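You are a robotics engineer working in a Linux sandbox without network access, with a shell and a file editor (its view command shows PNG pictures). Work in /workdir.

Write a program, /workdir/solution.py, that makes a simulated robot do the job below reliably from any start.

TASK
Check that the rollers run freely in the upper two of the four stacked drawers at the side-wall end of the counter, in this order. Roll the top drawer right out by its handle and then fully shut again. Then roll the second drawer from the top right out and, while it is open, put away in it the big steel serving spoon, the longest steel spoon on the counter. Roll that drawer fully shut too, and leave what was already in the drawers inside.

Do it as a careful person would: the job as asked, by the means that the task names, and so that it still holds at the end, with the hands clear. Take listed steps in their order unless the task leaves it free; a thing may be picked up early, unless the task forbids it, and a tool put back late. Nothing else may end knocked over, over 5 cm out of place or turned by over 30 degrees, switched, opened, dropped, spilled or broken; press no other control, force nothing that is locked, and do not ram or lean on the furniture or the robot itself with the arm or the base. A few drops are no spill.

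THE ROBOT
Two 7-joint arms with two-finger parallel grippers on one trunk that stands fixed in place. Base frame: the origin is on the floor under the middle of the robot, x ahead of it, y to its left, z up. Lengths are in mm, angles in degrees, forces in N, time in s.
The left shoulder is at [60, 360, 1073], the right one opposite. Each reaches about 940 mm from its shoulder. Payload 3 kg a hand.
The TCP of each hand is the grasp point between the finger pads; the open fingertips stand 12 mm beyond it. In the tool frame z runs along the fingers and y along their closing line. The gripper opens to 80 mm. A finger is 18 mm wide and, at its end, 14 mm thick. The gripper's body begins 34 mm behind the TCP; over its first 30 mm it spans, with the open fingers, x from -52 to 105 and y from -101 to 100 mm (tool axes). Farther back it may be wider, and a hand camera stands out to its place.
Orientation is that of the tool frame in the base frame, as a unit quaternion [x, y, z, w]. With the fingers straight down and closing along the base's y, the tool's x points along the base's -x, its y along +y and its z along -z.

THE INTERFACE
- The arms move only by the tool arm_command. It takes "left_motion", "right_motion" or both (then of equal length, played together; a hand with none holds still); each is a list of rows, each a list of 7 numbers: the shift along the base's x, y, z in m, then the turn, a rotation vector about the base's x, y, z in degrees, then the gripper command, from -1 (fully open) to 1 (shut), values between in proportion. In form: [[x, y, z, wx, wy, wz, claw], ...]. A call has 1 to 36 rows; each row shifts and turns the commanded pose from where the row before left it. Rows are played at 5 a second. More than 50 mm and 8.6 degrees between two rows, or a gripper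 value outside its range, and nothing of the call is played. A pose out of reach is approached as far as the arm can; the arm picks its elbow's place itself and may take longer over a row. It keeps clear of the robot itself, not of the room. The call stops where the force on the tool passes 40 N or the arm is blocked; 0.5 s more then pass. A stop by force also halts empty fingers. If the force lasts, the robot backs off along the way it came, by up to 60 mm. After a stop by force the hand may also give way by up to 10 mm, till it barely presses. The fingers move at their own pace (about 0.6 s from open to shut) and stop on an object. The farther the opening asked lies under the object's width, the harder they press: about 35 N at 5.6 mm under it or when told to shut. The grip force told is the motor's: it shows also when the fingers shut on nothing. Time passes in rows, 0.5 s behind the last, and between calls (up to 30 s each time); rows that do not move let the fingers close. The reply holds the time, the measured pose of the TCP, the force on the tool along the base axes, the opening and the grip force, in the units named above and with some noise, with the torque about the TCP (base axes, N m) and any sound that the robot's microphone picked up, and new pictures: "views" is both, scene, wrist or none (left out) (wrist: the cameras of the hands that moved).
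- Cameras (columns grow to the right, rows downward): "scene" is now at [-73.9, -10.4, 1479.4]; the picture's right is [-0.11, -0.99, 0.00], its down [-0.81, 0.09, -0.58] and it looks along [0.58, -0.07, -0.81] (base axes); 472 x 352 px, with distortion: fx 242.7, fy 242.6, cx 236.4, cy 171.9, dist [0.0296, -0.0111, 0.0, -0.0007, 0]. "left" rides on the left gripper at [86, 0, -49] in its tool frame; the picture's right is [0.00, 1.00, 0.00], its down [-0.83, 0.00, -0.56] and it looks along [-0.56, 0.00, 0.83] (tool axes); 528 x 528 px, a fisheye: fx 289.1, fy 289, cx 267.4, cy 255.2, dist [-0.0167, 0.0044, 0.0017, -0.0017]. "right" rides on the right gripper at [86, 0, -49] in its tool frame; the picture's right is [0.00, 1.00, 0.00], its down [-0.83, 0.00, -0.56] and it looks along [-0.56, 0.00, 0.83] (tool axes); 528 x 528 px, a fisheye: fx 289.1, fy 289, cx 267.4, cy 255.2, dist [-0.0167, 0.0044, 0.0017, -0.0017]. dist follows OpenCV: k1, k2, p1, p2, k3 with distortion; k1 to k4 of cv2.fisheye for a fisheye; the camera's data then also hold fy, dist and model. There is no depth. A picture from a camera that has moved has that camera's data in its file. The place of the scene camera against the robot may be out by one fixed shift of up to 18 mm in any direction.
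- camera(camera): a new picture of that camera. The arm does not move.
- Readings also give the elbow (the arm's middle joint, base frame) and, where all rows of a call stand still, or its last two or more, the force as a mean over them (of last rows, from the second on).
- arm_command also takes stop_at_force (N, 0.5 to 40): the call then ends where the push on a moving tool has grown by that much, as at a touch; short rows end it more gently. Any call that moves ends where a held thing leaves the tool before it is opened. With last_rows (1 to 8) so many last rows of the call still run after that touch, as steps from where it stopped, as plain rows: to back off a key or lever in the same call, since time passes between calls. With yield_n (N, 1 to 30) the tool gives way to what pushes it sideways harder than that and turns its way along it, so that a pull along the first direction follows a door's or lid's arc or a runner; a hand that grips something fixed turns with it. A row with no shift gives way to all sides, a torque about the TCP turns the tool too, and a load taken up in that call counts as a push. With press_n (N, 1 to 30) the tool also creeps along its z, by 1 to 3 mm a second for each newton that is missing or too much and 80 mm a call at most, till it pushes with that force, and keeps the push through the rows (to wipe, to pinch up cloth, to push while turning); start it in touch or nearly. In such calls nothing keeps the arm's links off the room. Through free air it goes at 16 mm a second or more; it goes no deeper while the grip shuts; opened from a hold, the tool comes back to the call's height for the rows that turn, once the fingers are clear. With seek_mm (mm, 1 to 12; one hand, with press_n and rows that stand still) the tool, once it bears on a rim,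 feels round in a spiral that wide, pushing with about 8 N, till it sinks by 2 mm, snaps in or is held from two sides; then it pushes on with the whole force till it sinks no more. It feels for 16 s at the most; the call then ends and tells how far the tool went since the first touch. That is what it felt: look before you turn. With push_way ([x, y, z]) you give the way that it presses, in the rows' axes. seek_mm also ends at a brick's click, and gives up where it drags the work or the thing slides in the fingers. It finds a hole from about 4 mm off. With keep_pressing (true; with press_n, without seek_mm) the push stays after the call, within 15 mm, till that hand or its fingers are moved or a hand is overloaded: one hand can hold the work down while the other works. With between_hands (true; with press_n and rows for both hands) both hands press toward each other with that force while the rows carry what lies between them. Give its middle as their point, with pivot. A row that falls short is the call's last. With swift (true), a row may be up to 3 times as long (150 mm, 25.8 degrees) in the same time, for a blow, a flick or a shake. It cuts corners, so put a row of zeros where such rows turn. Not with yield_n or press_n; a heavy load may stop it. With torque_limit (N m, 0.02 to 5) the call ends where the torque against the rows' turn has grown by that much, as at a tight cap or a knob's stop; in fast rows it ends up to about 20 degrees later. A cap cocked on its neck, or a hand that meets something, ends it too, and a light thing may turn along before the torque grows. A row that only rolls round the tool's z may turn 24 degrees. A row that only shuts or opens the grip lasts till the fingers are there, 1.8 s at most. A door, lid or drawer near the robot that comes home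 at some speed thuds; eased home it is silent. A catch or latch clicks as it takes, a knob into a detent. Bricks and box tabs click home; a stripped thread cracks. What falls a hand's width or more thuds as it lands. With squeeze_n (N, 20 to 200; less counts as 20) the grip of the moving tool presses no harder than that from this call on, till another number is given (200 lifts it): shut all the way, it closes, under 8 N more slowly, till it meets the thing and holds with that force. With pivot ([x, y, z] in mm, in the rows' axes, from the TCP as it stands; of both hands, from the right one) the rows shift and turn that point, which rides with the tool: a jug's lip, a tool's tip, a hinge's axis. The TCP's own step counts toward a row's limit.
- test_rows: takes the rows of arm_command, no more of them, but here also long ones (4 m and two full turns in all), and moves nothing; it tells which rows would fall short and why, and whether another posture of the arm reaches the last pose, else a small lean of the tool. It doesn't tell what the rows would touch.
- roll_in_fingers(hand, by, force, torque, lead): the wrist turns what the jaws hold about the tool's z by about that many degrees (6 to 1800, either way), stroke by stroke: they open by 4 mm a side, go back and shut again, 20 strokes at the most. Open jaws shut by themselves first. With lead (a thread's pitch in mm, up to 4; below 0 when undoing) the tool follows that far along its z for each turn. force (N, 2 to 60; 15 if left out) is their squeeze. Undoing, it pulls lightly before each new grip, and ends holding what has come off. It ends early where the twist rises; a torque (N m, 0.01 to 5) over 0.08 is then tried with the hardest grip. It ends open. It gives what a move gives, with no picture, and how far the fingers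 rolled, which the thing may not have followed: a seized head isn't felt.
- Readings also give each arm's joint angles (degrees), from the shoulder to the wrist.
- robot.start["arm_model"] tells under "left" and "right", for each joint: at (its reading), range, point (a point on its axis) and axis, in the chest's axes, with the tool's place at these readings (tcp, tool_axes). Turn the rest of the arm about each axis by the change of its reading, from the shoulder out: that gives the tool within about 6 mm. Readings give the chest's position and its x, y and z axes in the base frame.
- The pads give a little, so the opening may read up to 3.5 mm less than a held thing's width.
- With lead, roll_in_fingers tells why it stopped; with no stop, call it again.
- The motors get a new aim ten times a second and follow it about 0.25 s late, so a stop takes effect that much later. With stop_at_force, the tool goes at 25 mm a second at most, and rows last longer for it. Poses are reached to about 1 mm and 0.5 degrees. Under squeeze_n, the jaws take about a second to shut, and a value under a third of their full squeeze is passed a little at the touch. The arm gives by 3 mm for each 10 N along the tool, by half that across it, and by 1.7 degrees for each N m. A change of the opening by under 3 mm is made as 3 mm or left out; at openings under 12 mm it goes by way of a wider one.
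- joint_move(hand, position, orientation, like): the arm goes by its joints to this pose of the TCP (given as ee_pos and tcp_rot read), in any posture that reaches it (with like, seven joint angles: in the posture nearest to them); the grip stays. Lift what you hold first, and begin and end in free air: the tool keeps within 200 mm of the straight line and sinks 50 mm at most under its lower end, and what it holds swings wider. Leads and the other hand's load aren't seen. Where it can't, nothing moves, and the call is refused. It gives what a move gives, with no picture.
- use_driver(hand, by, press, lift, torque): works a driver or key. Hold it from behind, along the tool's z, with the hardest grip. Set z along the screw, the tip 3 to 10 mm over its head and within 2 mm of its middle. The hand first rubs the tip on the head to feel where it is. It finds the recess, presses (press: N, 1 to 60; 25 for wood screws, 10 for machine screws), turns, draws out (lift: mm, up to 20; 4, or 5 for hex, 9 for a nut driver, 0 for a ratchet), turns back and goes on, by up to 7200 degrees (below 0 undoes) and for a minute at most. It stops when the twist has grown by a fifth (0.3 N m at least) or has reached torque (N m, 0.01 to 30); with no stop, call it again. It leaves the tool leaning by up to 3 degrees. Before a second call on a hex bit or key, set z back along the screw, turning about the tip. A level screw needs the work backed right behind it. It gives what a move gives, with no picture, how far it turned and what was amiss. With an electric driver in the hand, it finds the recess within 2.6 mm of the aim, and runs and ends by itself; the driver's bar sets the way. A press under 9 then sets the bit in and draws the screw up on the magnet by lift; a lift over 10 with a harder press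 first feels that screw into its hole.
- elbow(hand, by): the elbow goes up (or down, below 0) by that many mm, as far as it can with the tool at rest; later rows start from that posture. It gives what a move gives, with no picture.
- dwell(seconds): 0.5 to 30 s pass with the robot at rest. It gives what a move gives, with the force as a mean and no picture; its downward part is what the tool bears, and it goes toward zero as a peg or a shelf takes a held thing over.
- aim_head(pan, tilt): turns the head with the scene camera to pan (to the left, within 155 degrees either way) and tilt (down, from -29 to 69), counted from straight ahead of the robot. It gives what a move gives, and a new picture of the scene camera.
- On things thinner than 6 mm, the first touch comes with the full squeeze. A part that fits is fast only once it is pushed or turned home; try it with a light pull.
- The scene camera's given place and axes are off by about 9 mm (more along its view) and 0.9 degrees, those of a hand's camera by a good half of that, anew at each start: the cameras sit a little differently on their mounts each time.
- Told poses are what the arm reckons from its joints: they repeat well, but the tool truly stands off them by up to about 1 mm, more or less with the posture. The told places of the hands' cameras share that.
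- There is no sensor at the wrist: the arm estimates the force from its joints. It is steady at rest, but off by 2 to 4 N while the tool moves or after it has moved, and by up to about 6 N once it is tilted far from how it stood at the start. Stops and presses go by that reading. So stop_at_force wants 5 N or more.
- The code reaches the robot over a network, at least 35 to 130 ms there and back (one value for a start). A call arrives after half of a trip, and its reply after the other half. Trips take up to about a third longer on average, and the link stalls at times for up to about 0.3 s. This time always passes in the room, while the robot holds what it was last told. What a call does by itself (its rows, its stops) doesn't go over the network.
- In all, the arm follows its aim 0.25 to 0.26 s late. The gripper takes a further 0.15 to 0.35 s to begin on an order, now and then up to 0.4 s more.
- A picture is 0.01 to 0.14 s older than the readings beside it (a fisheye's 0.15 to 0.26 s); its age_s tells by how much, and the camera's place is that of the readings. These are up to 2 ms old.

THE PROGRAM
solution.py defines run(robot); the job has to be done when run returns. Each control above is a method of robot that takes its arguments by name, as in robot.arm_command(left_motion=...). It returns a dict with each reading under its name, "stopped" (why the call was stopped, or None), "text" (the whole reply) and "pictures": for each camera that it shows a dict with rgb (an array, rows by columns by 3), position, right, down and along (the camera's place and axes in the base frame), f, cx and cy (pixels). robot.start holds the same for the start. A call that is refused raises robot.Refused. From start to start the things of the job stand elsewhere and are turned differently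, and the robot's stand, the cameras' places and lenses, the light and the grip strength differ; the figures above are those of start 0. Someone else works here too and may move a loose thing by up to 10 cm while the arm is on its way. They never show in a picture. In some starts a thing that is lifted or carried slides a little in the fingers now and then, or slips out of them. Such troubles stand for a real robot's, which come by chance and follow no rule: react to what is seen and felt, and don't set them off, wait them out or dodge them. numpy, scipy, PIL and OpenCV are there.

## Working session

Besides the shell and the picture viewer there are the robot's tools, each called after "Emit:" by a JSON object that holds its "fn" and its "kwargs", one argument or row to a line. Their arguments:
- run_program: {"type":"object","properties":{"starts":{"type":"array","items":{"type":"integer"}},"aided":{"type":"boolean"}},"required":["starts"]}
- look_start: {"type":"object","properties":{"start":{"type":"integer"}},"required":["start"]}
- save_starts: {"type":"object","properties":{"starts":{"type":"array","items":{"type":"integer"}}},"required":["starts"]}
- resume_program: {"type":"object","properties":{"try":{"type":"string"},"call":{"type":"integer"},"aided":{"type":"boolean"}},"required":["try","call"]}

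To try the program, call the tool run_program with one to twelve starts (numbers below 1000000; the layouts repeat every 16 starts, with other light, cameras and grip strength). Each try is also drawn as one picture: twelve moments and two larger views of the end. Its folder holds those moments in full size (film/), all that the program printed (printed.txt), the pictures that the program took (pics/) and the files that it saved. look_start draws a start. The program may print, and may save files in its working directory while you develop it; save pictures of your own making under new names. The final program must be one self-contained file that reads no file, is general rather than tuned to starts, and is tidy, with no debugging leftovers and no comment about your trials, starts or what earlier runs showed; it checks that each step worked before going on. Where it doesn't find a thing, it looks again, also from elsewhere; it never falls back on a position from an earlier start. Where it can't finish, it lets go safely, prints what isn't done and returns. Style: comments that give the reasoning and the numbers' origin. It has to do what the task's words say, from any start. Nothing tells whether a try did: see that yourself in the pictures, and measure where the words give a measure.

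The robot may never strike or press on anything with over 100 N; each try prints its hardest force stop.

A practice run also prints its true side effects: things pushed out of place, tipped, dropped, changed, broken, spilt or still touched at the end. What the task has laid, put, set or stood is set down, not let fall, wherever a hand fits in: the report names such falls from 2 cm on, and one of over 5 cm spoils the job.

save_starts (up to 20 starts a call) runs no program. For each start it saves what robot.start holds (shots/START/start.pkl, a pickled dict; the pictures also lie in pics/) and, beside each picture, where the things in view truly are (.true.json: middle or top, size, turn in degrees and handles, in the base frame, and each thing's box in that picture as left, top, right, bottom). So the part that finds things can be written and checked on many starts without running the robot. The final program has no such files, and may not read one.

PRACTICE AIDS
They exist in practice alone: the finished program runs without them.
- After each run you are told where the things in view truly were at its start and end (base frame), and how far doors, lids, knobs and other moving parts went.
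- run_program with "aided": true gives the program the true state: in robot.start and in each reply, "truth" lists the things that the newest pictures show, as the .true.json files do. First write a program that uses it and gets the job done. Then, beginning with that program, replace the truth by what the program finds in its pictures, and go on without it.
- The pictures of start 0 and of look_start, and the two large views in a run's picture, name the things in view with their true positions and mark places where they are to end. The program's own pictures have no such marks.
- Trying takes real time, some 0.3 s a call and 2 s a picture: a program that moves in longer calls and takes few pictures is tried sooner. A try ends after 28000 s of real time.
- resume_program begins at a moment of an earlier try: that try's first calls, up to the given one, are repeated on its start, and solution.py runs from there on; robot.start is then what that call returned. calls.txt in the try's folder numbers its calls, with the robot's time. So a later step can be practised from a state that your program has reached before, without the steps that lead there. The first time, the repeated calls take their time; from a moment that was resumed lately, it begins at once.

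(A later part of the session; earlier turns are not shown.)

```bash
cd /workdir && ls src w && cat build.sh && wc -l src/* && cat src/00* src/10_model.py src/20_motion.py
```

```text
src:
10_model.py
20_motion.py
30_view.py
40_stack.py
50_spoon.py
55_lanes.py
60_job.py
70_putaway.py

w:
a.py
cand0.pkl
cand1.pkl
d0.txt
d1.txt
dev_a.py
dr0.pkl
dr1.pkl
dry.py
dry2.py
ds.py
exp_collect.py
exp_shape.py
fake.py
feas.py
feat.npy
find0.pkl
find1.pkl
k_drawer.png
k_hover.png
k_low.png
kin.py
lib.py
log.txt
m_left.png
m_right.png
m_scene.png
mo.py
mont.py
o.png
o2.png
plan.py
plan2.py
plan3.py
plan4.py
plan5.py
r1.py
r2.py
r3.py
rS.npy
rT.npy
rtrue.pkl
t_cl.py
t_coarse.py
t_dr.py
t_dr2.py
t_feat.py
t_feat2.py
t_find.py
t_find2.py
t_fine.py
t_lane.py
t_lr.py
t_rect.py
t_shine.py
t_spoon.py
t_var.py
tmp.py
v1.py
#!/bin/bash
# build.sh [final]
cd /workdir
if [ "$1" = final ]; then cat src/*.py | grep -v '#DEV$' > solution.py; else cat src/*.py > solution.py; fi
python3 -m py_compile solution.py && rm -rf __pycache__
  149 src/10_model.py
  175 src/20_motion.py
   66 src/30_view.py
  123 src/40_stack.py
   94 src/50_spoon.py
   52 src/55_lanes.py
  207 src/60_job.py
  229 src/70_putaway.py
 1095 total
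import itertools
from collections import namedtuple

import cv2
import numpy as np
from scipy import ndimage, optimize
from scipy.spatial.transform import Rotation

UP = np.array([0.0, 0.0, 1.0])

# The furniture, in mm, measured in hand-camera pictures and by touch. It is given in the
# stack's own axes: a along the counter toward the side wall, n out of the drawers, z up,
# with the origin on the floor under the middle of the handle bars.
HANDLE_Z = (797.0, 653.0, 509.0, 406.0)
TRAVEL = 475.0
FRONT_N = -24.0
FRONT_HALF = (285.0, 70.0)
COUNTER_N, COUNTER_Z = -10.0, 905.0
WALL_A = 290.0
# Inside the second drawer: its floor, half its width, and how far behind the handle the
# front and back walls stand.
FLOOR_Z, INSIDE_HALF, INSIDE_FRONT, INSIDE_BACK = 617.0, 255.0, 75.0, 550.0

# The robot's own deck (a plate that carries both arms), measured in head-camera pictures.
DECK = (-220.0, -490.0, 712.0), (170.0, 490.0, 740.0)


# One leg of a path: the pose at its end, how far the two drawers are out by then (None: as
# they stand now) and how far the elbow is swung up on the way.
Leg = namedtuple("Leg", "position orientation slid rise", defaults=(None, 0.0))


class Trouble(Exception):
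    """A step could not be done; the message says why."""


class NoWay(Trouble):
    """No clear path was found, and nothing has moved."""


def unit(v):
    return v / np.linalg.norm(v, axis=-1, keepdims=True)


def turn(axis, degrees):
    return Rotation.from_rotvec(np.asarray(axis) * degrees, degrees=True).as_matrix()


def tool_axes(z, x):
    """The tool orientation with the fingers along z and the camera on the side of x."""
    z = unit(z)
    x = unit(x - z * (x @ z))
    return np.stack([x, np.cross(z, x), z], 1)


def box_distance(points, low, high):
    out = np.maximum(np.array(low) - points, points - np.array(high))
    return np.linalg.norm(np.maximum(out, 0), axis=-1) + np.minimum(out.max(-1), 0)


class Stack:
    """Where the stack of drawers stands in the base frame."""

    def __init__(self, x, y, heading):
        self.place = np.array([x, y, heading])
        self.origin = np.array([x, y, 0.0])
        self.n = np.array([np.cos(heading), np.sin(heading), 0.0])
        self.a = np.cross(self.n, UP)
        self.axes = np.stack([self.a, self.n, UP])

    def point(self, local):
        return self.origin + np.asarray(local, float) @ self.axes

    def local(self, points):
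        return (np.asarray(points, float) - self.origin) @ self.axes.T


class ArmModel:
    """Kinematics of one arm and balls that cover its links, for many postures at once."""

    def __init__(self, model, chest):
        self.zero, self.limits = np.radians(model["at"]), np.radians(model["range"])
        self.points, self.axes = np.array(model["point"]) + chest, unit(np.array(model["axis"]))
        self.tcp = np.array(model["tcp"]) + chest
        self.tool = Rotation.from_matrix(np.array(model["tool_axes"]).T).as_matrix()
        self.cross = np.cross(np.eye(3)[None], self.axes[:, None])
        p, axis, down = self.points, self.axes, self.tool[:, 2]
        upper = unit(p[2] - p[1])
        fore = axis[4] * np.sign(axis[4] @ (p[4] - p[3]))
        bulge = axis[5] * np.sign(axis[5] @ np.cross(down, p[4] - p[6]))
        wrist_top = p[6] - down * ((p[6] - p[4]) @ down)
        # (joint that carries it, centre, radius); sizes from pictures of the arms and hands.
        balls = [(1, p[1] + d * upper, 62) for d in (100, 170, 240)]
        balls += [(3, p[3] + d * axis[3], 58) for d in (-60, 0, 60)]
        balls += [(4, p[4] - d * fore + side * bulge, r) for d, side, r in (
            (290, 0, 60), (220, 0, 60), (150, 70, 45), (80, 85, 40), (0, 80, 52), (0, 20, 55))]
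        balls += [(5, wrist_top + d * down, 48) for d in (-35, 15)] + [(6, wrist_top + 70 * down, 50)]
        hand = [(0, y, -52, 21) for y in (-83, -42, 0, 42, 83)]
        hand += [(0, y, -85, 28) for y in (-72, -30, 30, 72)] + [(0, y, -122, 32) for y in (-55, 55)]
        hand += [(88, 0, -53, 21), (55, 0, -78, 12), (-40, 0, -50, 17), (-40, 0, -72, 17)]
        balls += [(6, self.tcp + self.tool @ ball[:3], ball[3]) for ball in hand]
        self.link, self.centres, self.radii = (np.array(column) for column in zip(*balls))

    def _frames(self, q):
        rot, shift = np.tile(np.eye(3), (len(q), 1, 1)), np.zeros((len(q), 3))
        rots, shifts = [], []
        for i, k in enumerate(self.cross):
            angle = (q[:, i] - self.zero[i])[:, None, None]
            step = np.eye(3) + np.sin(angle) * k + (1 - np.cos(angle)) * (k @ k)
            shift = shift + np.einsum("nij,nj->ni", rot, self.points[i] - step @ self.points[i])
            rot = rot @ step
            rots.append(rot)
            shifts.append(shift)
        return np.stack(rots, 1), np.stack(shifts, 1)

    def balls(self, q):
        rots, shifts = self._frames(q)
        return np.einsum("nkij,kj->nki", rots[:, self.link], self.centres) + shifts[:, self.link]

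    def follow(self, q, position, orientation, rise):
        """The postures that a small step to these poses leads to, and the miss in mm.

        The robot's controller takes the least joint motion, and so does this. With a rise,
        the elbow is also swung up by that many mm in the way that leaves the tool at rest.
        """
        lever = 300.0  # mm that weigh as much as a radian
        for iteration in range(4):
            rots, shifts = self._frames(q)
            tcp = rots[:, 6] @ self.tcp + shifts[:, 6]
            rest = orientation @ (rots[:, 6] @ self.tool).transpose(0, 2, 1)
            twist = (rest - rest.transpose(0, 2, 1))[:, (2, 0, 1), (1, 2, 0)] / 2
            error = np.concatenate([(position - tcp) / lever, twist], 1)
            axes = np.einsum("nkij,kj->nki", rots, self.axes)
            pivots = np.einsum("nkij,kj->nki", rots, self.points) + shifts
            jac = np.concatenate([np.cross(axes, tcp[:, None] - pivots) / lever, axes], 2)
            gram = jac.transpose(0, 2, 1) @ jac + 2e-4 * np.eye(6)
            step = (jac @ np.linalg.solve(gram, error[..., None]))[..., 0]
            if iteration == 0 and rise.any():
                idle = np.linalg.svd(jac)[0][..., 6]
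                lift = (np.cross(axes, pivots[:, 3:4] - pivots)[..., 2] * idle)[:, :3].sum(1)
                # Near the top of its circle the elbow gains little for much swing, and stops there.
                step += idle * np.clip(rise * lift / (lift ** 2 + 20.0 ** 2), -0.15, 0.15)[:, None]
            q = q + np.clip(step, -0.3, 0.3)
        return q, lever * np.linalg.norm(error, axis=1)

    def slack(self, q):
        """Degrees left to the nearest joint limit, or to the stretched elbow at 27 degrees."""
        to_limits = np.minimum(q - self.limits[:, 0], self.limits[:, 1] - q).min(1)
        return np.degrees(np.minimum(to_limits, q[:, 3] - np.radians(27)))


class Hand:
    """One arm: its readings, rehearsal of moves against the room, and the moves themselves."""

    def __init__(self, job, name):
        self.job, self.name = job, name
        start = job.robot.start
        self.model = ArmModel(start["arm_model"][name], np.array(start["chest position"]))
        self.claw = -1.0
        self.dbg = [np.zeros(9999)] * 2  #DEV

    def reading(self, what):
        return np.array(self.job.state[f"{self.name}_{what}"], float)

    @property
    def position(self):
        return self.reading("ee_pos")

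    @property
    def orientation(self):
        return Rotation.from_quat(self.reading("tcp_rot")).as_matrix()

    @property
    def width(self):
        return float(self.reading("gripper_width"))

    @property
    def joints(self):
        return np.radians(self.reading("joint angles"))

    def clearance(self, q, slid):
        """The least gap in mm between the arm and the room or the rest of the robot."""
        model, balls = self.model, self.model.balls(q)
        local = self.job.stack.local(balls)
        far, (half_width, half_height) = 3000, FRONT_HALF
        gaps = [WALL_A - local[..., 0], box_distance(balls, *DECK),
                box_distance(local, (-far, -far, COUNTER_Z - 37), (far, COUNTER_N, COUNTER_Z)),
                box_distance(local, (-far, -far, 0), (far, FRONT_N, COUNTER_Z))]
        # Dishes some 65 mm high crowd the back of the counter. Their exact places are not
        # known, so this gap only ranks the ways and never rules one out.
        dishes = box_distance(local, (-far, -far, 0), (far, -295, COUNTER_Z + 65)) - model.radii
        gaps.append(10 * np.logaddexp(0, dishes / 10) + model.radii)
        for z, out in zip(HANDLE_Z, slid):
            front = FRONT_N + out
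            if out > 1:
                # Side walls, the floor with flat utensils on it, the front wall and its panel.
                gaps += [box_distance(local, (low, -far, z - half_height), (high, front, z + top)) for low, high, top in (
                    (-half_width, -INSIDE_HALF, 50), (INSIDE_HALF, half_width, 50), (-half_width, half_width, -20))]
                gaps.append(box_distance(local, (-half_width, out - INSIDE_FRONT, z - half_height), (half_width, front, z + 50)))
                gaps.append(box_distance(local, (-half_width, front - 25, z - half_height), (half_width, front, z + half_height)))
            gaps.append(box_distance(local, (-72, front, z - 6), (72, out + 6, z + 6)))
        for hand in self.job.hands.values():
            shoulder = hand.model.points[0]
            post = box_distance(balls, shoulder - 333 * UP, shoulder) - 80
            gaps.append(np.where(model.link >= 4, post, far) if hand is self else post)
            if hand is not self:
                others = hand.model.balls(hand.joints[None])[0]
                apart = np.sqrt(np.maximum((balls ** 2).sum(-1)[..., None] + (others ** 2).sum(-1)
                                           - 2 * balls @ others.T, 0))
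                gaps.append((apart - hand.model.radii).min(-1) - 20)
        return (np.min(gaps, 0) - model.radii).min(1)

    def rehearse(self, paths):
        """Rates paths of equally many legs from where the arm stands; -inf where one fails.

        A path is as good as its tightest place: gaps count up to 30 mm and joint slack up to
        18 degrees. Length, and time spent near things, break the ties.
        """
        count = len(paths)
        q, alive = np.tile(self.joints, (count, 1)), np.arange(count)
        gap, slack, cost = np.full(count, np.inf), np.full(count, np.inf), np.zeros(count)
        position, orientation = np.tile(self.position, (count, 1)), np.tile(self.orientation, (count, 1, 1))
        slid = np.array(self.job.slid)
        for legs in zip(*paths):
            goal, goal_orientation, goal_slid, rise = (np.array(column) for column in zip(*legs))
            goal_slid = slid if goal_slid[0] is None else goal_slid[0]
            swing = Rotation.from_matrix(goal_orientation @ orientation.transpose(0, 2, 1)).as_rotvec()
            length = np.max([np.linalg.norm(goal - position, axis=1) / 35,
                             np.linalg.norm(swing, axis=1) / 0.15, np.abs(rise) / 15], 0)
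            steps = int(length[alive].max()) + 1
            for t in np.arange(1, steps + 1) / steps:
                aim = Rotation.from_rotvec(t * swing[alive]).as_matrix() @ orientation[alive]
                q[alive], miss = self.model.follow(
                    q[alive], (position + t * (goal - position))[alive], aim, rise[alive] / steps)
                here = np.where(miss < 3, self.clearance(q[alive], slid + t * (goal_slid - slid)), -1)
                gap[alive] = np.minimum(gap[alive], here)
                slack[alive] = np.minimum(slack[alive], self.model.slack(q[alive]))
                cost[alive] += length[alive] / steps * (0.05 + np.clip(60 - here, 0, 60) / 300)
                alive = alive[(gap[alive] > 0) & (slack[alive] > 0)]
                if not len(alive):
                    return np.full(count, -np.inf)
            position, orientation, slid = goal, goal_orientation, goal_slid
        merit = np.full(count, -np.inf)
        merit[alive] = (np.minimum(gap, 30) + 1.5 * np.minimum(slack, 18) - cost)[alive]
        self.dbg = (gap, slack, q)  #DEV
        return merit

    def vias(self, goal, count):
        """Poses by which to go to a goal: the halfway pose, then ever wider detours."""
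        swing = Rotation.from_matrix(goal.orientation @ self.orientation.T).as_rotvec()
        angle, dice = np.linalg.norm(swing), self.job.dice
        for k in range(count):
            spread = min(k / 4, 1.0)
            # A wrist near its limit may have to roll the long way round.
            way = swing * (1 - 2 * np.pi / angle) if angle > 1.7 and k % 2 else swing
            detour = self.job.stack.point(dice.uniform((-130, -40, -40), (80, 180, 160))) - self.job.stack.origin
            share = 0.5 + spread * dice.uniform(-0.5, 0.5)
            part = Rotation.from_rotvec(spread * dice.normal(0, 0.25, 3)) * Rotation.from_rotvec(way / 2)
            yield Leg(self.position + share * (goal.position - self.position) + spread * detour,
                      part.as_matrix() @ self.orientation)

    def plan(self, options, tries):
        """Tries options (penalty, legs), each by several ways to its first leg.

        Returns each option's merit, and its legs with the best way there in front.
        """
        paths = [[via, *legs] for _, legs in options for via in self.vias(legs[0], tries)]
        merits = self.rehearse(paths).reshape(len(options), tries) - [[penalty] for penalty, _ in options]
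        best = int(np.argmax(merits))  #DEV
        if np.isfinite(merits.max()): self.job.log('plan', self.name, best // tries, 'merit %.0f gap %.0f slack %.0f' % (merits.max(), self.dbg[0][best], self.dbg[1][best]), np.isfinite(merits).sum(), merits.size)  #DEV
        return merits.max(1), [paths[i * tries + k] for i, k in enumerate(merits.argmax(1))]

    def travel(self, options, what, legs=1):
        """Goes by the best way through the first legs of the best option; returns its index."""
        for tries in (max(4, 120 // len(options)), max(16, 600 // len(options))):
            merits, paths = self.plan(options, tries)
            if merits.max() > 25:
                break
        best = int(np.argmax(merits))
        if not np.isfinite(merits[best]):
            raise NoWay(f"the {self.name} arm has no clear way to {what}")
        for leg in paths[best][:legs + 1]:
            if leg.rise:
                self.job.state = self.job.robot.elbow(hand=self.name, by=float(leg.rise))
            if stopped := self.move(leg.position, leg.orientation, speed=180):
                raise Trouble(f"the {self.name} arm was stopped on its way to {what}: {stopped}")
        self.job.log('at', what, self.job.stack.local(self.position).round(), np.degrees(self.joints).round(), 'miss %.1f' % np.linalg.norm(self.position - paths[best][legs].position))  #DEV
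        return best

    def command(self, rows, **options):
        self.job.state = self.job.robot.arm_command(**{f"{self.name}_motion": rows}, **options)
        if self.job.state["stopped"]: self.job.log('  stop', self.name, self.job.stack.local(self.position).round(1), self.width, self.job.state["stopped"][:110], self.job.state.get('heard'))  #DEV
        return self.job.state["stopped"]

    def move(self, position, orientation=None, speed=150, **options):
        """Goes straight to a pose at this many mm/s; returns why it was stopped, if it was."""
        shift = position - self.position
        swing = np.zeros(3) if orientation is None else Rotation.from_matrix(
            orientation @ self.orientation.T).as_rotvec(degrees=True)
        # Five rows a second; at the top speed of 180 a row turns 8.2 of the allowed 8.6 degrees.
        count = int(max(np.linalg.norm(shift) / (speed / 5), np.linalg.norm(swing) / (speed / 22))) + 1
        row = [*(shift / count / 1000).tolist(), *(swing / count).tolist(), self.claw]
        for done in range(0, count, 36):
            if stopped := self.command([row] * min(36, count - done), **options):
                return stopped
        return None

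    def feel(self, position, orientation=None, force=8, **options):
        """Creeps to a pose, but stops at a touch."""
        return self.move(position, orientation, speed=25, stop_at_force=force, **options)

    def set_opening(self, width, **options):
        """The fingers begin up to 0.75 s late and need 0.6 s, so 1.6 s of still rows are played."""
        self.claw = 1 - width / 40
        if self.command([[0] * 6 + [self.claw]] * 8, **options):
            self.command([[0] * 6 + [self.claw]] * 8, **options)  # a stop also halts the fingers

    def view(self):
        self.job.state = self.job.robot.dwell(seconds=0.5)  # pictures are up to 0.26 s old
        reply = self.job.robot.camera(camera=self.name)  #DEV
        self.job.note(reply)  #DEV
        return View(self.name, reply["pictures"][self.name], self.job.state, self.job.mounts)  #DEV
        picture = self.job.robot.camera(camera=self.name)["pictures"][self.name]
        return View(self.name, picture, self.job.state, self.job.mounts)cat: 'src/00*': No such file or directory
```

```bash
cd /workdir && cat src/30_view.py src/40_stack.py
```

```text
class View:
    """A picture with its camera; mounts holds the correction found for each camera's seat."""

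    def __init__(self, name, picture, state, mounts):
        self.name, self.picture, self.mounts = name, picture, mounts
        self.told = np.array([picture[key] for key in ("right", "down", "along")], float)
        self.rgb = np.asarray(picture["rgb"], np.float32)
        # Logarithms turn brightness and colour cast, which vary, into plain offsets.
        self.light = np.log(self.rgb.mean(2) + 8)
        red, green, blue = np.moveaxis(np.log(cv2.GaussianBlur(self.rgb, (0, 0), 1.0) + 8), 2, 0)
        # Hue varies less than brightness does, and shadows leave it alone, so it is weighted up.
        self.tones = np.dstack([self.light, 2 * (red - blue), 2 * green - red - blue])
        self.tool = None
        if name != "scene":
            self.tool = (np.array(state[f"{name}_ee_pos"], float),
                         Rotation.from_quat(state[f"{name}_tcp_rot"]).as_matrix(),
                         float(state[f"{name}_gripper_width"]))

    def pose(self, mount=None):
        """The camera's place and axes; a mount is a shift (mm) and a turn (degrees) in its own axes."""
        mount = self.mounts[self.name] if mount is None else mount
        return self.picture["position"] + mount[:3] @ self.told, turn(mount[3:], 1).T @ self.told

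    def sample(self, image, points, smooth=cv2.INTER_LINEAR):
        """The image's values at points of the base frame, and which of them are in sight."""
        eye, axes = self.pose()
        x, y, z = np.moveaxis((points - eye) @ axes.T, -1, 0)
        k, fisheye = self.picture["dist"], self.picture["model"] == "fisheye"
        off_axis = np.arctan2(np.hypot(x, y), z)
        if fisheye:
            scale = off_axis * np.polyval([k[3], k[2], k[1], k[0], 1], off_axis ** 2) / (np.hypot(x, y) + 1e-9)
            u, v = x * scale, y * scale
        else:
            x, y = x / np.maximum(z, 1), y / np.maximum(z, 1)
            r2 = x * x + y * y
            scale = np.polyval([k[4], k[1], k[0], 1], r2)
            u = x * scale + 2 * k[2] * x * y + k[3] * (r2 + 2 * x * x)
            v = y * scale + 2 * k[3] * x * y + k[2] * (r2 + 2 * y * y)
        column = np.clip(self.picture["cx"] + self.picture["f"] * u, -9, 9999).astype(np.float32)
        row = np.clip(self.picture["cy"] + self.picture["fy"] * v, -9, 9999).astype(np.float32)
        height, width = self.light.shape
        # The fisheye's image circle ends a little beyond 1 rad from its axis.
        seen = (off_axis < 1.0) & (column > 1) & (column < width - 2) & (row > 1) & (row < height - 2)
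        if self.tool:
            seen &= ~self._behind_hand(eye, points)
        return cv2.remap(image, column, row, smooth, borderMode=cv2.BORDER_REPLICATE), seen

    def _behind_hand(self, eye, points):
        """Whether the sight line meets a finger or the gripper's body, with 6 mm to spare."""
        tcp, axes, opening = self.tool
        eye, points = (eye - tcp) @ axes, (points - tcp) @ axes
        hidden = np.zeros(points.shape[:-1], bool)
        for face in (15, -15):
            share = (eye[0] - face) / np.maximum(eye[0] - points[..., 0], 1e-3)
            _, y, z = np.moveaxis(eye + share[..., None] * (points - eye), -1, 0)
            aside = np.abs(y) - opening / 2
            hidden |= (share < 1) & ((z < -27) | ((z < 18) & (aside > -6) & (aside < 32)))
        return hidden


def plane(stack_or_none, first, second, z):
    """A level grid of points, in the stack's axes or, without one, in the base frame."""
    points = np.stack([*np.meshgrid(first, second), np.full((len(second), len(first)), z)], -1)
    return stack_or_none.point(points) if stack_or_none else points


def handle_line():
    """Points (a, n) on a handle's middle line, 8 mm apart, and its direction at each."""
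    corners = np.array([(0, 0), (30, -0.5), (55, -2), (66, -6), (73, -15), (76, -26)], float)
    corners = np.concatenate([corners[:0:-1] * (-1, 1), corners])
    run = np.concatenate([[0], np.cumsum(np.linalg.norm(np.diff(corners, axis=0), axis=1))])
    steps = np.linspace(0, run[-1], 23)
    line = np.stack([np.interp(steps, run, column) for column in corners.T], 1)
    return line, unit(np.gradient(line, axis=0))


def search_stack(views, near=None):
    """Where in reach four light handles stand one over another on a dark ground, and how clearly.

    Each picture is laid onto the four handles' levels. Only the stack's handles fall on one
    spot in all four, so a level's vote is capped and no single handle can win.
    """
    cell = 5.0
    xs, ys, headings = np.arange(0, 1250, cell), np.arange(-1100, 1100, cell), np.arange(0, 360, 5)
    if near:
        xs, ys = (np.arange(-220, 220, cell) + middle for middle in near.place[:2])
        headings = np.degrees(near.place[2]) + np.arange(-12, 13, 2)
    levels = np.zeros((len(HANDLE_Z), len(ys), len(xs)), np.float32)
    for view in views:
        # Wider than a bar appears: 3 px to the head, up to 12 px to a hand.
        size = 7 if view.name == "scene" else 19
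        ridge = cv2.morphologyEx(cv2.GaussianBlur(view.light, (0, 0), 0.7), cv2.MORPH_TOPHAT, np.ones((size, size)))
        ridge = np.minimum(ridge, 0.8) * (1.0 if view.name == "scene" else 0.5)
        for level, z in zip(levels, HANDLE_Z):
            values, seen = view.sample(ridge, plane(None, xs, ys, z))
            level += values * seen
    best, (line, _) = (-np.inf, None), handle_line()
    for heading in np.radians(headings):
        stack, kernel = Stack(0, 0, heading), np.zeros((51, 51), np.float32)
        for beside, weight in ((0, 1.0), (-28, -0.5), (28, -0.5)):
            cells = np.round(stack.point(np.c_[line + (0, beside), 0 * line[:, 0]])[:, :2] / cell).astype(int) + 25
            np.add.at(kernel, (cells[:, 1], cells[:, 0]), weight / len(line))
        kernel = cv2.GaussianBlur(kernel, (0, 0), 1.0)
        score = sum(np.sqrt(np.maximum(cv2.filter2D(level, -1, kernel), 0) + 0.02) - np.sqrt(0.02) for level in levels)
        # The robot stands in front of the drawers, not in the cupboard.
        score[xs * stack.n[0] + ys[:, None] * stack.n[1] > -250] = 0
        row, column = np.unravel_index(np.argmax(score), score.shape)
        if score[row, column] > best[0]:
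            best = score[row, column], Stack(xs[column], ys[row], heading)
    return best


def sight_handles(view, stack, slid, reach):
    """Finds the handles within reach (mm) of where they are expected in a view.

    Returns, for each point found, its place in the stack's axes and the plane of sight that
    holds the bar there, as a normal in the camera's axes.
    """
    line, way = handle_line()
    local = np.concatenate([np.c_[line + (0, out), np.full(len(line), z)] for z, out in zip(HANDLE_Z, (*slid, 0, 0))])
    points, way = stack.point(local), np.tile(way, (len(HANDLE_Z), 1)) @ stack.axes[:2]
    eye, axes = view.pose()
    across = np.cross(way, unit(points - eye))
    offsets = np.arange(-reach - 14, reach + 14.1, 0.5)
    strips = points[:, None] + offsets[:, None] * unit(across)[:, None]
    profile, seen = view.sample(view.light, strips)
    # Glints are cut off, so that the bar's outline counts and not where the lamp is.
    profile = np.minimum(profile, np.percentile(profile, 30, axis=1, keepdims=True) + 0.7)
    inside = ndimage.uniform_filter1d(profile, 22, axis=1)  # the bar is 11 mm thick
    flank = ndimage.uniform_filter1d(profile, 10, axis=1)
    contrast = (inside - (np.roll(flank, 18, 1) + np.roll(flank, -18, 1)) / 2)[:, 28:-28]
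    peak = np.argmax(contrast, 1)
    found = strips[np.arange(len(points)), peak + 28]
    good = ((contrast.max(1) > 0.15) & (peak > 0) & (peak < contrast.shape[1] - 1)
            & seen[np.arange(len(points)), peak + 28] & (np.linalg.norm(across, axis=1) > 0.4))
    if eye[2] > COUNTER_Z:  # from above, the counter's edge may hide a handle
        at_counter = eye + (points - eye) * (COUNTER_Z - eye[2]) / (points - eye)[:, 2:]
        good &= stack.local(at_counter)[:, 1] > COUNTER_N + 5
    return local[good], unit(np.cross(way, found - eye))[good] @ axes.T


def fit_stack(views, stack, mounts):
    """Fits the stack's place and the cameras' mounts to all (view, slid) pairs together.

    A mount's error turns with the hand and the stack does not, so views from hands that are
    turned differently tell the two apart. Returns the stack and the points that fit per view.
    """
    names = sorted({view.name for view, _ in views})
    # How far a mount may be out along one axis, in mm and degrees, from the robot's data sheet.
    spread = np.concatenate([[12, 12, 14, 0.7, 0.7, 0.7] if name == "scene" else [3, 3, 4, 0.35, 0.35, 0.35] for name in names])
    for reach in (24, 14, 8, 6):
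        sightings = [sight_handles(view, stack, slid, reach) for view, slid in views]

        def misses(x):
            trial, trial_mounts, parts = Stack(*x[:3]), dict(zip(names, x[3:].reshape(-1, 6))), []
            for (view, _), (local, normals) in zip(views, sightings):
                eye, axes = view.pose(trial_mounts[view.name])
                rays = (trial.point(local) - eye) @ axes.T
                # Shading shifts a bar's seeming middle by a mm or two, blur by a pixel.
                noise = np.hypot(1.5, np.linalg.norm(rays, axis=1) / view.picture["f"])
                parts.append((rays * normals).sum(1) / noise)
            return parts

        def cost(x):
            miss = np.concatenate(misses(x))
            tamed = np.sign(miss) * np.sqrt(np.log1p(miss ** 2))  # strays count little
            return np.concatenate([tamed, x[3:] / spread, (x[:3] - stack.place) / (50, 50, 0.2)])

        first = np.concatenate([stack.place, *(mounts[name] for name in names)])
        x = optimize.least_squares(cost, first, x_scale=np.r_[5, 5, 0.02, spread], max_nfev=25).x
        stack = Stack(*x[:3])
        mounts.update(zip(names, x[3:].reshape(-1, 6)))
    return stack, [int((np.abs(miss) < 1).sum()) for miss in misses(x)]


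def measure_slid(view, stack, drawer, guess):
    """How far a drawer stands out, by its handle in a view from above; None if that is not seen."""
    line, way = handle_line()
    outs = np.arange(max(guess - 150, -6), min(guess + 60, TRAVEL + 10), 1.0)
    points = stack.point(np.c_[line, np.full(len(line), HANDLE_Z[drawer])]) + outs[:, None, None] * stack.n
    across = unit(np.cross(way @ stack.axes[:2], points - view.pose()[0]))
    light = cv2.GaussianBlur(view.light, (0, 0), 1.5)
    (left, _), (bar, seen), (right, _) = (view.sample(light, points + side * across) for side in (-9, 0, 9))
    # The bar is lighter than what lies on both its sides, which the front's edges are not.
    contrast = (np.clip(bar - np.maximum(left, right), -0.1, 0.3) * seen).mean(1)
    contrast = ndimage.uniform_filter1d(contrast, 7)
    return float(outs[np.argmax(contrast)]) if contrast.max() > 0.08 else None
```

```bash
cd /workdir && cat src/50_spoon.py src/55_lanes.py
```

```text
# The serving spoon, measured in close pictures from above and from both sides: mm along it
# from its middle toward the bowl, half its width there, and the height of its edge when it
# lies. At 268 mm it is the longest steel spoon; the outline of a smaller one does not fit.
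SPOON = np.array([(-132, 2, 3), (-129, 6.5, 3), (-121, 8.3, 3), (-90, 8, 4.5), (-60, 7, 7.5), (-30, 5.8, 11.5),
                  (0, 4.7, 15.5), (30, 3.9, 19.5), (50, 4, 20.5), (55, 7, 20.5), (60, 14.5, 20.5), (68, 21.5, 20),
                  (79, 26.8, 19), (92, 28.8, 18), (106, 27, 17), (120, 21.5, 16), (132, 13, 15), (137, 4, 14.5)])
BOWL_AT = 90.0

# It is held by the edges of its neck, where its weight centres, with the fingers this far apart before.
GRIP_AT, GRIP_OPENING = 24.0, 32.0

# A spoon that lies: its middle in the stack's axes (z is what it lies on), the angle in
# degrees from a toward n in which its bowl points, and how well it fits the pictures.
Spoon = namedtuple("Spoon", "middle angle score")


def spoon_outline(step):
    """The outline's places and directions (as complex numbers), its heights, and where it is the bowl's."""
    edge = SPOON[:, 0] + 1j * SPOON[:, 1]
    run = np.concatenate([[0], np.cumsum(np.abs(np.diff(edge)))])
    steps = np.arange(step / 2, run[-1], step)
    places, heights = np.interp(steps, run, edge), np.interp(steps, run, SPOON[:, 2])
    ways = np.exp(1j * np.angle(np.gradient(places)))
    return np.r_[places, places.conj()], np.r_[ways, ways.conj()], np.tile(heights, 2), np.tile(places.real > 52, 2)


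def level_cues(view, stack, along, out, z, blur):
    """Two maps of a level as a view shows it: its edges, and how like a steel bowl each patch is.

    Edges are complex numbers of twice their direction. Steel mirrors the room and is now
    darker, now lighter than what it lies on, so this drops their sign. Their strength counts
    only up to a point, set just over the slopes of the counter's grain (0.04 a mm).
    """
    cell, points = along[1] - along[0], plane(stack, along, out, z)
    tones, seen = view.sample(view.tones, points)
    seen &= np.linalg.norm(points - view.pose()[0], axis=-1) < 650  # beyond, the handle is under 4 px
    across, down = (cv2.Sobel(cv2.GaussianBlur(tones, (0, 0), 0.9 / cell), cv2.CV_32F, *order) / (8 * cell)
                    for order in ((1, 0), (0, 1)))
    slope = (across + 1j * down) * seen[..., None]
    edges = -(slope ** 2).sum(-1) / ((np.abs(slope) ** 2).sum(-1) + 0.045 ** 2)
    # Reflections fill the bowl with edges that run every way, unlike a joint or a shadow's rim,
    # and it has no colour of its own, unlike wood or red plastic. A patch is 37 mm, to fit into it.
    strength, one_way, warmth = (ndimage.uniform_filter(image, int(37 / cell)) for image in (
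        np.abs(slope[..., 0]) ** 2, slope[..., 0] ** 2, tones[..., 1]))
    busy = np.sqrt(np.maximum(strength - np.abs(one_way), 0)) / 0.045
    warmth -= np.median(tones[seen, 1]) if seen.any() else 0
    steel = np.minimum(busy, 1) * np.clip((1 - warmth) / 0.7, 0, 1)
    return ndimage.gaussian_filter(edges.astype(np.complex64), blur / cell), steel


def match_spoon(view, stack, level, along, out, angles, blur, by_shine=True):
    """The spoon that fits best among these places of its middle and these angles."""
    cell = along[1] - along[0]
    margin = int(142 / cell)
    wide = [axis[0] + cell * np.arange(-margin, len(axis) + margin) for axis in (along, out)]
    places, ways, heights, of_bowl = spoon_outline(max(3 * cell, 4))
    # The spoon is arched, so each piece of its outline is sought on the nearest of four levels.
    layers = np.clip(np.round((heights - 4) / 5), 0, 3).astype(int)
    edges, steel = zip(*(level_cues(view, stack, *wide, level + 4 + 5 * layer, blur) for layer in range(4)))
    edges = [(field.real.copy(), field.imag.copy()) for field in edges]

    def under(field, place):
        column, row = margin + round(place.real / cell), margin + round(place.imag / cell)
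        return field[row:row + len(out), column:column + len(along)]

    best = Spoon(None, None, -np.inf)
    for angle in angles:
        spin = np.exp(1j * np.radians(angle))
        fits = np.zeros((2, len(out), len(along)), np.float32)
        for place, way, layer, part in zip(places * spin, (ways * spin) ** 2, layers, of_bowl.astype(int)):
            for field, share in zip(edges[layer], (way.real, way.imag)):
                fits[part] += float(share) * under(field, place)
        # A joint in the counter's pattern passes for a handle, but not for a bowl too: both must fit.
        score = np.sqrt(np.maximum(fits, 0).prod(0) / (of_bowl.sum() * (~of_bowl).sum()))
        if by_shine:
            score = score * under(steel[2], BOWL_AT * spin)
        row, column = np.unravel_index(np.argmax(score), score.shape)
        if score[row, column] > best.score:
            best = Spoon(np.array([along[column], out[row], level]), angle, float(score[row, column]))
    return best


def refine_spoon(view, stack, spoon, by_shine=True):
    """The spoon within 6 mm and 4 degrees of where it is thought to be."""
    along, out = (middle + np.arange(-6, 7.0) for middle in spoon.middle[:2])
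    return match_spoon(view, stack, spoon.middle[2], along, out, spoon.angle + np.arange(-4, 4.1, 0.5), 1.0, by_shine)


def search_spoon(view, stack, level, along, out):
    """The spoon anywhere between these bounds (a and n), turned any way."""
    rough = match_spoon(view, stack, level, np.arange(*along, 2.0), np.arange(*out, 2.0), np.arange(0, 360, 2.0), 1.5)
    return refine_spoon(view, stack, rough)


# A place for the spoon in the drawer: its cost, its a, the spoon's angle, and the degrees by
# which the wrist leans toward the side wall there.
Lane = namedtuple("Lane", "cost a angle lean")


def drawer_contents(views, stack, along, out):
    """Two maps of the drawer's floor, from 0 to 1: where solid things lie, and where wires do."""
    solid, wires = np.ones((2, len(out), len(along)))
    for view in views:
        tones, seen = view.sample(view.tones, plane(stack, along, out, FLOOR_Z + 15))
        # The floor is plain and the counter's shadow falls straight across it, so the median of
        # a row is bare floor. Shading changes its brightness by up to 0.4, its hue by half that.
        floor = np.ma.median(np.ma.array(tones, mask=np.dstack([~seen] * 3)), axis=1).filled(0)
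        odd = np.linalg.norm((tones - floor[:, None]) * (0.5, 1, 1), axis=-1)
        # Wires are as grey as the floor, but unlike its shading they have sharp edges.
        sharp = ndimage.morphological_gradient(ndimage.uniform_filter(tones[..., 0], (3, 1)), size=(1, 3))
        # The arm's own shadow lies elsewhere in each view, so all must agree.
        solid = np.minimum(solid, np.where(seen, np.clip((odd - 0.2) / 0.2, 0, 1), 1))
        wires = np.minimum(wires, np.where(seen, np.clip((sharp - 0.08) / 0.12, 0, 1), 1))
    return solid, wires


def free_lanes(views, stack, out):
    """Lanes for the spoon, lengthwise like the other utensils with its middle at n = out; best first."""
    cell = 2.0
    along, outs = np.arange(-250, 251, cell), out + np.arange(-140, 141, cell)
    solid, wires = drawer_contents(views, stack, along, outs)
    clutter = np.maximum(solid, wires)
    # Utensils lie flat, so none is taller than wide: what is over 40 mm wide is taken to be
    # 55 mm tall, like a rolling pin, and the rest 30 mm, like a raised handle.
    things = ((ndimage.grey_opening(solid, size=(20, 20)), 55), (clutter, 30))
    lanes = []
    free_lanes.clutter = clutter * .5 + things[0][0] * .5  #DEV
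    for angle, lean in itertools.product((90, -90), (0, 5, -6, -12)):
        lengthwise = (outs[:, None] - out) * np.sign(angle)
        at_hand = np.abs(lengthwise - GRIP_AT)
        half = np.where(at_hand < 15, GRIP_OPENING / 2 + 14, np.interp(lengthwise, SPOON[:, 0], SPOON[:, 1], 0, 0))
        trials = []
        for a in np.arange(-130, 131, 5.0):  # the gripper's body has to stay off the side walls
            # The deeper a thing reaches in under the spoon or the fingers, the more it counts.
            footprint = np.clip((half + 8 - np.abs(along - a)) / 12, 0, 3)
            # The gripper's body is 200 mm wide and 50 mm over the floor when the spoon is down.
            underside = 50 - (along - a) * np.sin(np.radians(lean))
            body = (np.abs(along - a) < 110) & (at_hand < 35)
            overlap = clutter * footprint + sum(thing * body * np.clip((tall - underside) / 5, 0, 1) for thing, tall in things)
            trials.append(Lane(overlap.sum() * cell ** 2 / 100 + abs(lean) / 4, a, angle, lean))  # cost in cm2
        while trials:
            lanes.append(min(trials))
            trials = [lane for lane in trials if abs(lane.a - lanes[-1].a) > 50]
    return sorted(lanes)
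```

```bash
cd /workdir && cat src/60_job.py
```

```text
class Job:
    """What is known of the scene, shared by the work on the drawers and on the spoon."""

    def __init__(self, robot):
        self.robot, self.state = robot, robot.start
        self.dice = np.random.default_rng(0)
        self.mounts = {name: np.zeros(6) for name in ("scene", "left", "right")}
        self.hands = {name: Hand(self, name) for name in ("left", "right")}
        self.stack, self.slid, self.handle_views = None, [0.0, 0.0], []
        # The stack is at the right-hand end of the counter, so the right arm reaches it best.
        self.reacher = self.hands["right"]

    def log(self, *a): print(self.state.get('time_s'), *a, file=open('log.txt', 'a'))  #DEV
    def note(self, reply):  #DEV
        import json  #DEV
        T = {t['name']: t for t in reply.get('truth') or []}; self.truth = getattr(self, 'truth', {}); self.truth.update(T)  #DEV
        print(json.dumps(dict(time=reply.get('time_s'), stack=None if self.stack is None else list(self.stack.place), mounts={k: list(v) for k, v in self.mounts.items()}, slid=list(self.slid), width=self.reacher.width, spoon=T.get('serving spoon'), pos=[list(map(float, p['position'])) for p in reply['pictures'].values()])), file=open('views.txt', 'a'))  #DEV
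        if 'serving spoon' in T and self.stack:  #DEV
            t = T['serving spoon']; u = turn(UP, t['yaw']) @ [1, 0, 0] @ self.stack.axes.T  #DEV
            self.log('    true spoon', self.stack.local(t['centre']).round(), round(np.degrees(np.arctan2(u[1], u[0]))), 'tilt', t['tilt'], t['foot_top_z'])  #DEV

    def views_from(self, hand, stations, what):
        """Looks down from each station (place of the fingers, camera's roll from n) that the arm can reach."""
        stack = self.stack
        for place, roll in stations:
            options = []
            for shift, lean, extra in itertools.product((0, -60, -120), (0, 0.3), (0, 30, -30)):
                orientation = tool_axes(lean * stack.a - UP, turn(UP, roll + extra) @ stack.n)
                options.append((abs(shift) / 10 + 10 * lean + abs(extra) / 3,
                                [Leg(stack.point(place) + shift * stack.a, orientation)]))
            try:
                hand.travel(options, what)
            except NoWay:
                self.log('no way', place, roll)  #DEV
                continue
            yield hand.view()

    def survey(self, view):
        """Adds a view of the handles to the fit; returns how many of their points it shows."""
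        self.handle_views.append((view, tuple(self.slid)))
        self.stack, counts = fit_stack(self.handle_views, self.stack, self.mounts)
        if getattr(self, 'truth', {}).get('top drawer'): self.log('fit', counts, self.stack.local(self.truth['top drawer']['handles'][0]).round(1), (self.stack.a @ self.truth['top drawer']['axis'] * 57.3).round(1), self.mounts[view.name].round(1))  #DEV
        return counts[-1]

    def find_stack(self):
        views = [View(name, picture, self.state, self.mounts) for name, picture in self.robot.start["pictures"].items()]
        self.note(self.robot.start)  #DEV
        for pan in (None, -10, -45, 25):
            if pan is not None:
                self.robot.aim_head(pan=pan, tilt=50)
                self.state = self.robot.dwell(seconds=0.5)
                views.append(View("scene", self.robot.camera(camera="scene")["pictures"]["scene"], self.state, self.mounts))
            score, self.stack = search_stack(views)
            self.log('coarse', score)  #DEV
            if score > 1.3 and self.measure_stack():
                return
        raise Trouble("the stack of drawers was not found")

    def measure_stack(self):
        """Looks down the drawer fronts with the hand turned two ways; tells whether both views fit."""
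        self.handle_views, good = [], 0
        stations = ((-60, 110, 1000), -30), ((-60, 110, 1000), 30), ((-140, 170, 1030), -40), ((0, 170, 1030), 20)
        for view in self.views_from(self.reacher, stations, "look at the handles"):
            if not good:
                score, stack = search_stack([view], near=self.stack)
                if score < 0.7:
                    continue
                self.stack = stack
            # Of the 92 points on the four handles, a true fit shows nearly all.
            if self.survey(view) >= 55:
                good += 1
            else:
                self.handle_views.pop()
            if good == 2:
                return True
        return False

    def park(self):
        """Takes the right hand up over the counter, out of the drawers' and the other arm's way."""
        self.reacher.travel([(abs(a + 150) / 20 + abs(roll) / 30, [Leg(self.stack.point((a, -130, 1130)), tool_axes(
            -UP, turn(UP, roll) @ self.stack.n))]) for a in (-150, -250) for roll in (0, 60, -60)], "wait over the counter")


class Drawers:
    """Rolls the drawers out and in by their handles."""

    STAND_OFF = 70.0  # mm before the bar from which the fingers go straight in

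    def __init__(self, job):
        self.job, self.holding, self.bar_offset = job, None, 0.0
        merits = {hand: hand.plan(self.grips(1), 3)[0].max() for hand in job.hands.values()}
        self.hand = max(merits, key=merits.get)

    def free_travel(self):
        """How far a drawer can come out: the robot may stand so near that its deck is in the way."""
        stack = self.job.stack
        corner = stack.point((-FRONT_HALF[0], FRONT_N, 0))
        return min(TRAVEL, (corner[0] - DECK[1][0]) / max(-stack.n[0], 1e-6) + 12)

    def grips(self, drawer):
        """Ways to hold a bar from above and below, each with the whole stroke that follows."""
        stack, slid, options = self.job.stack, self.job.slid[drawer], []
        ends = (0.0,) if slid > 20 else (self.free_travel(), 0.0)
        for pitch, yaw, along, side, rise in itertools.product(
                (0, 8, 16), (-30, -15, 0, 15, 30), (-45, 0, 45), (1, -1), (0, 10, 25, 100)):
            # Turned far, the hand clears the front only with its camera away and at the bar's end.
            if abs(yaw) > 15 and not yaw * side < 0 < yaw * along:
                continue
            orientation = tool_axes(-turn(stack.a, pitch) @ turn(UP, -yaw) @ stack.n, side * stack.a)
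            # 3 mm short of the bar's axis, the bar lies in the middle of the pads.
            shut = stack.point((along, 0, HANDLE_Z[drawer])) - 3 * orientation[:, 2]
            before = shut + (slid + self.STAND_OFF) * stack.n
            legs = [Leg(before, orientation), Leg(before, orientation, None, rise), Leg(shut + slid * stack.n, orientation)]
            legs += [Leg(shut + end * stack.n, orientation, np.eye(2)[drawer] * end) for end in ends]
            options.append((abs(yaw) / 10 + abs(along) / 25 + 2 * (rise > 0), legs))
        return options

    def has_bar(self):
        return 7 < self.hand.width < 16  # the bar is 11 mm thick

    def locate(self, drawer):
        """Measures from above how far a drawer stands out; the right hand has the better reach for that."""
        job, hand = self.job, self.job.reacher
        hand.set_opening(80)
        n = max(job.slid[drawer], 70)
        stations = ((0, n - 20, 940), 0), ((-60, n + 60, 1000), -30), ((40, n - 100, 1000), 30)
        for view in job.views_from(hand, stations, "look at the handle"):
            out = measure_slid(view, job.stack, drawer, job.slid[drawer])
            job.log('locate', job.slid[drawer], out)  #DEV
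            if out is not None:
                job.slid[drawer] = out
                break
        if hand is not self.hand:
            job.park()

    def take(self, drawer, moved=False):
        """Closes the fingers on a drawer's handle; moved says that it may have rolled by itself."""
        job, hand = self.job, self.hand
        for attempt in range(3):
            if moved or attempt:
                self.locate(drawer)
            hand.set_opening(40)
            options = self.grips(drawer)
            legs = options[hand.travel(options, "the handle", legs=2)][1]
            grip = job.stack.local(legs[2].position)
            if not any(job.slid):
                job.survey(hand.view())
            if not hand.feel(job.stack.point(grip), force=10):
                hand.set_opening(0, yield_n=6)  # giving way lets the hand centre itself on the bar
                job.log('grip', hand.width, job.stack.local(hand.position).round(1), hand.reading('grasp_force'))  #DEV
                if self.has_bar():
                    self.holding, self.bar_offset = drawer, job.stack.local(hand.position)[1] - job.slid[drawer]
                    return
            self.release()
        raise Trouble("the fingers did not get hold of the handle")

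    def release(self):
        self.holding = None
        self.hand.set_opening(40)
        self.hand.move(self.hand.position + self.STAND_OFF * self.job.stack.n, speed=100)

    def roll(self, goal, force=None):
        """Rolls the held drawer toward goal, creeping if a force is given; tells whether it was stopped.

        The hand gives way sideways, so that it follows the runners and does not fight them.
        """
        job, hand, drawer = self.job, self.hand, self.holding
        target = hand.position + (goal - job.slid[drawer]) * job.stack.n
        stopped = hand.feel(target, force=force, yield_n=8) if force else hand.move(target, speed=120, yield_n=8)
        job.slid[drawer] = job.stack.local(hand.position)[1] - self.bar_offset
        job.log('roll', goal, round(job.slid[drawer], 1), hand.width, (hand.reading('contact_force') @ job.stack.axes.T).round(), job.state.get('heard'))  #DEV
        if not self.has_bar():
            self.release()
            self.take(drawer, moved=True)
            return False
        return bool(stopped)

    def pull_out(self, drawer):
        job, limit = self.job, self.free_travel()
        self.take(drawer)
        # The catch holds with up to 15 N; a drawer that stands 30 N is not to be forced.
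        if self.roll(20, force=30) and job.slid[drawer] < 10:
            raise Trouble("the drawer does not open")
        for force in (15, 20, 25):
            if job.slid[drawer] < limit - 50:
                self.roll(limit - 40)
            if self.roll(TRAVEL + 20, force) and job.slid[drawer] > limit - 25:
                if job.slid[drawer] < TRAVEL - 10:
                    print(f"Drawer {drawer + 1} meets the robot's own deck at {job.slid[drawer]:.0f} of {TRAVEL:.0f} mm.")
                return
        raise Trouble(f"the drawer sticks at {job.slid[drawer]:.0f} mm")

    def push_shut(self, drawer):
        job = self.job
        if self.holding != drawer:
            self.take(drawer, moved=True)
        for force in (15, 22, 30):
            if job.slid[drawer] > 35:
                self.roll(25)
            # Home is where the hand meets a stop no farther out than the shut drawer stood.
            if self.roll(-15, force) and job.slid[drawer] < 3:
                job.slid[drawer] = 0.0
                self.release()
                return
        raise Trouble(f"the drawer still stands out by {job.slid[drawer]:.0f} mm")
```

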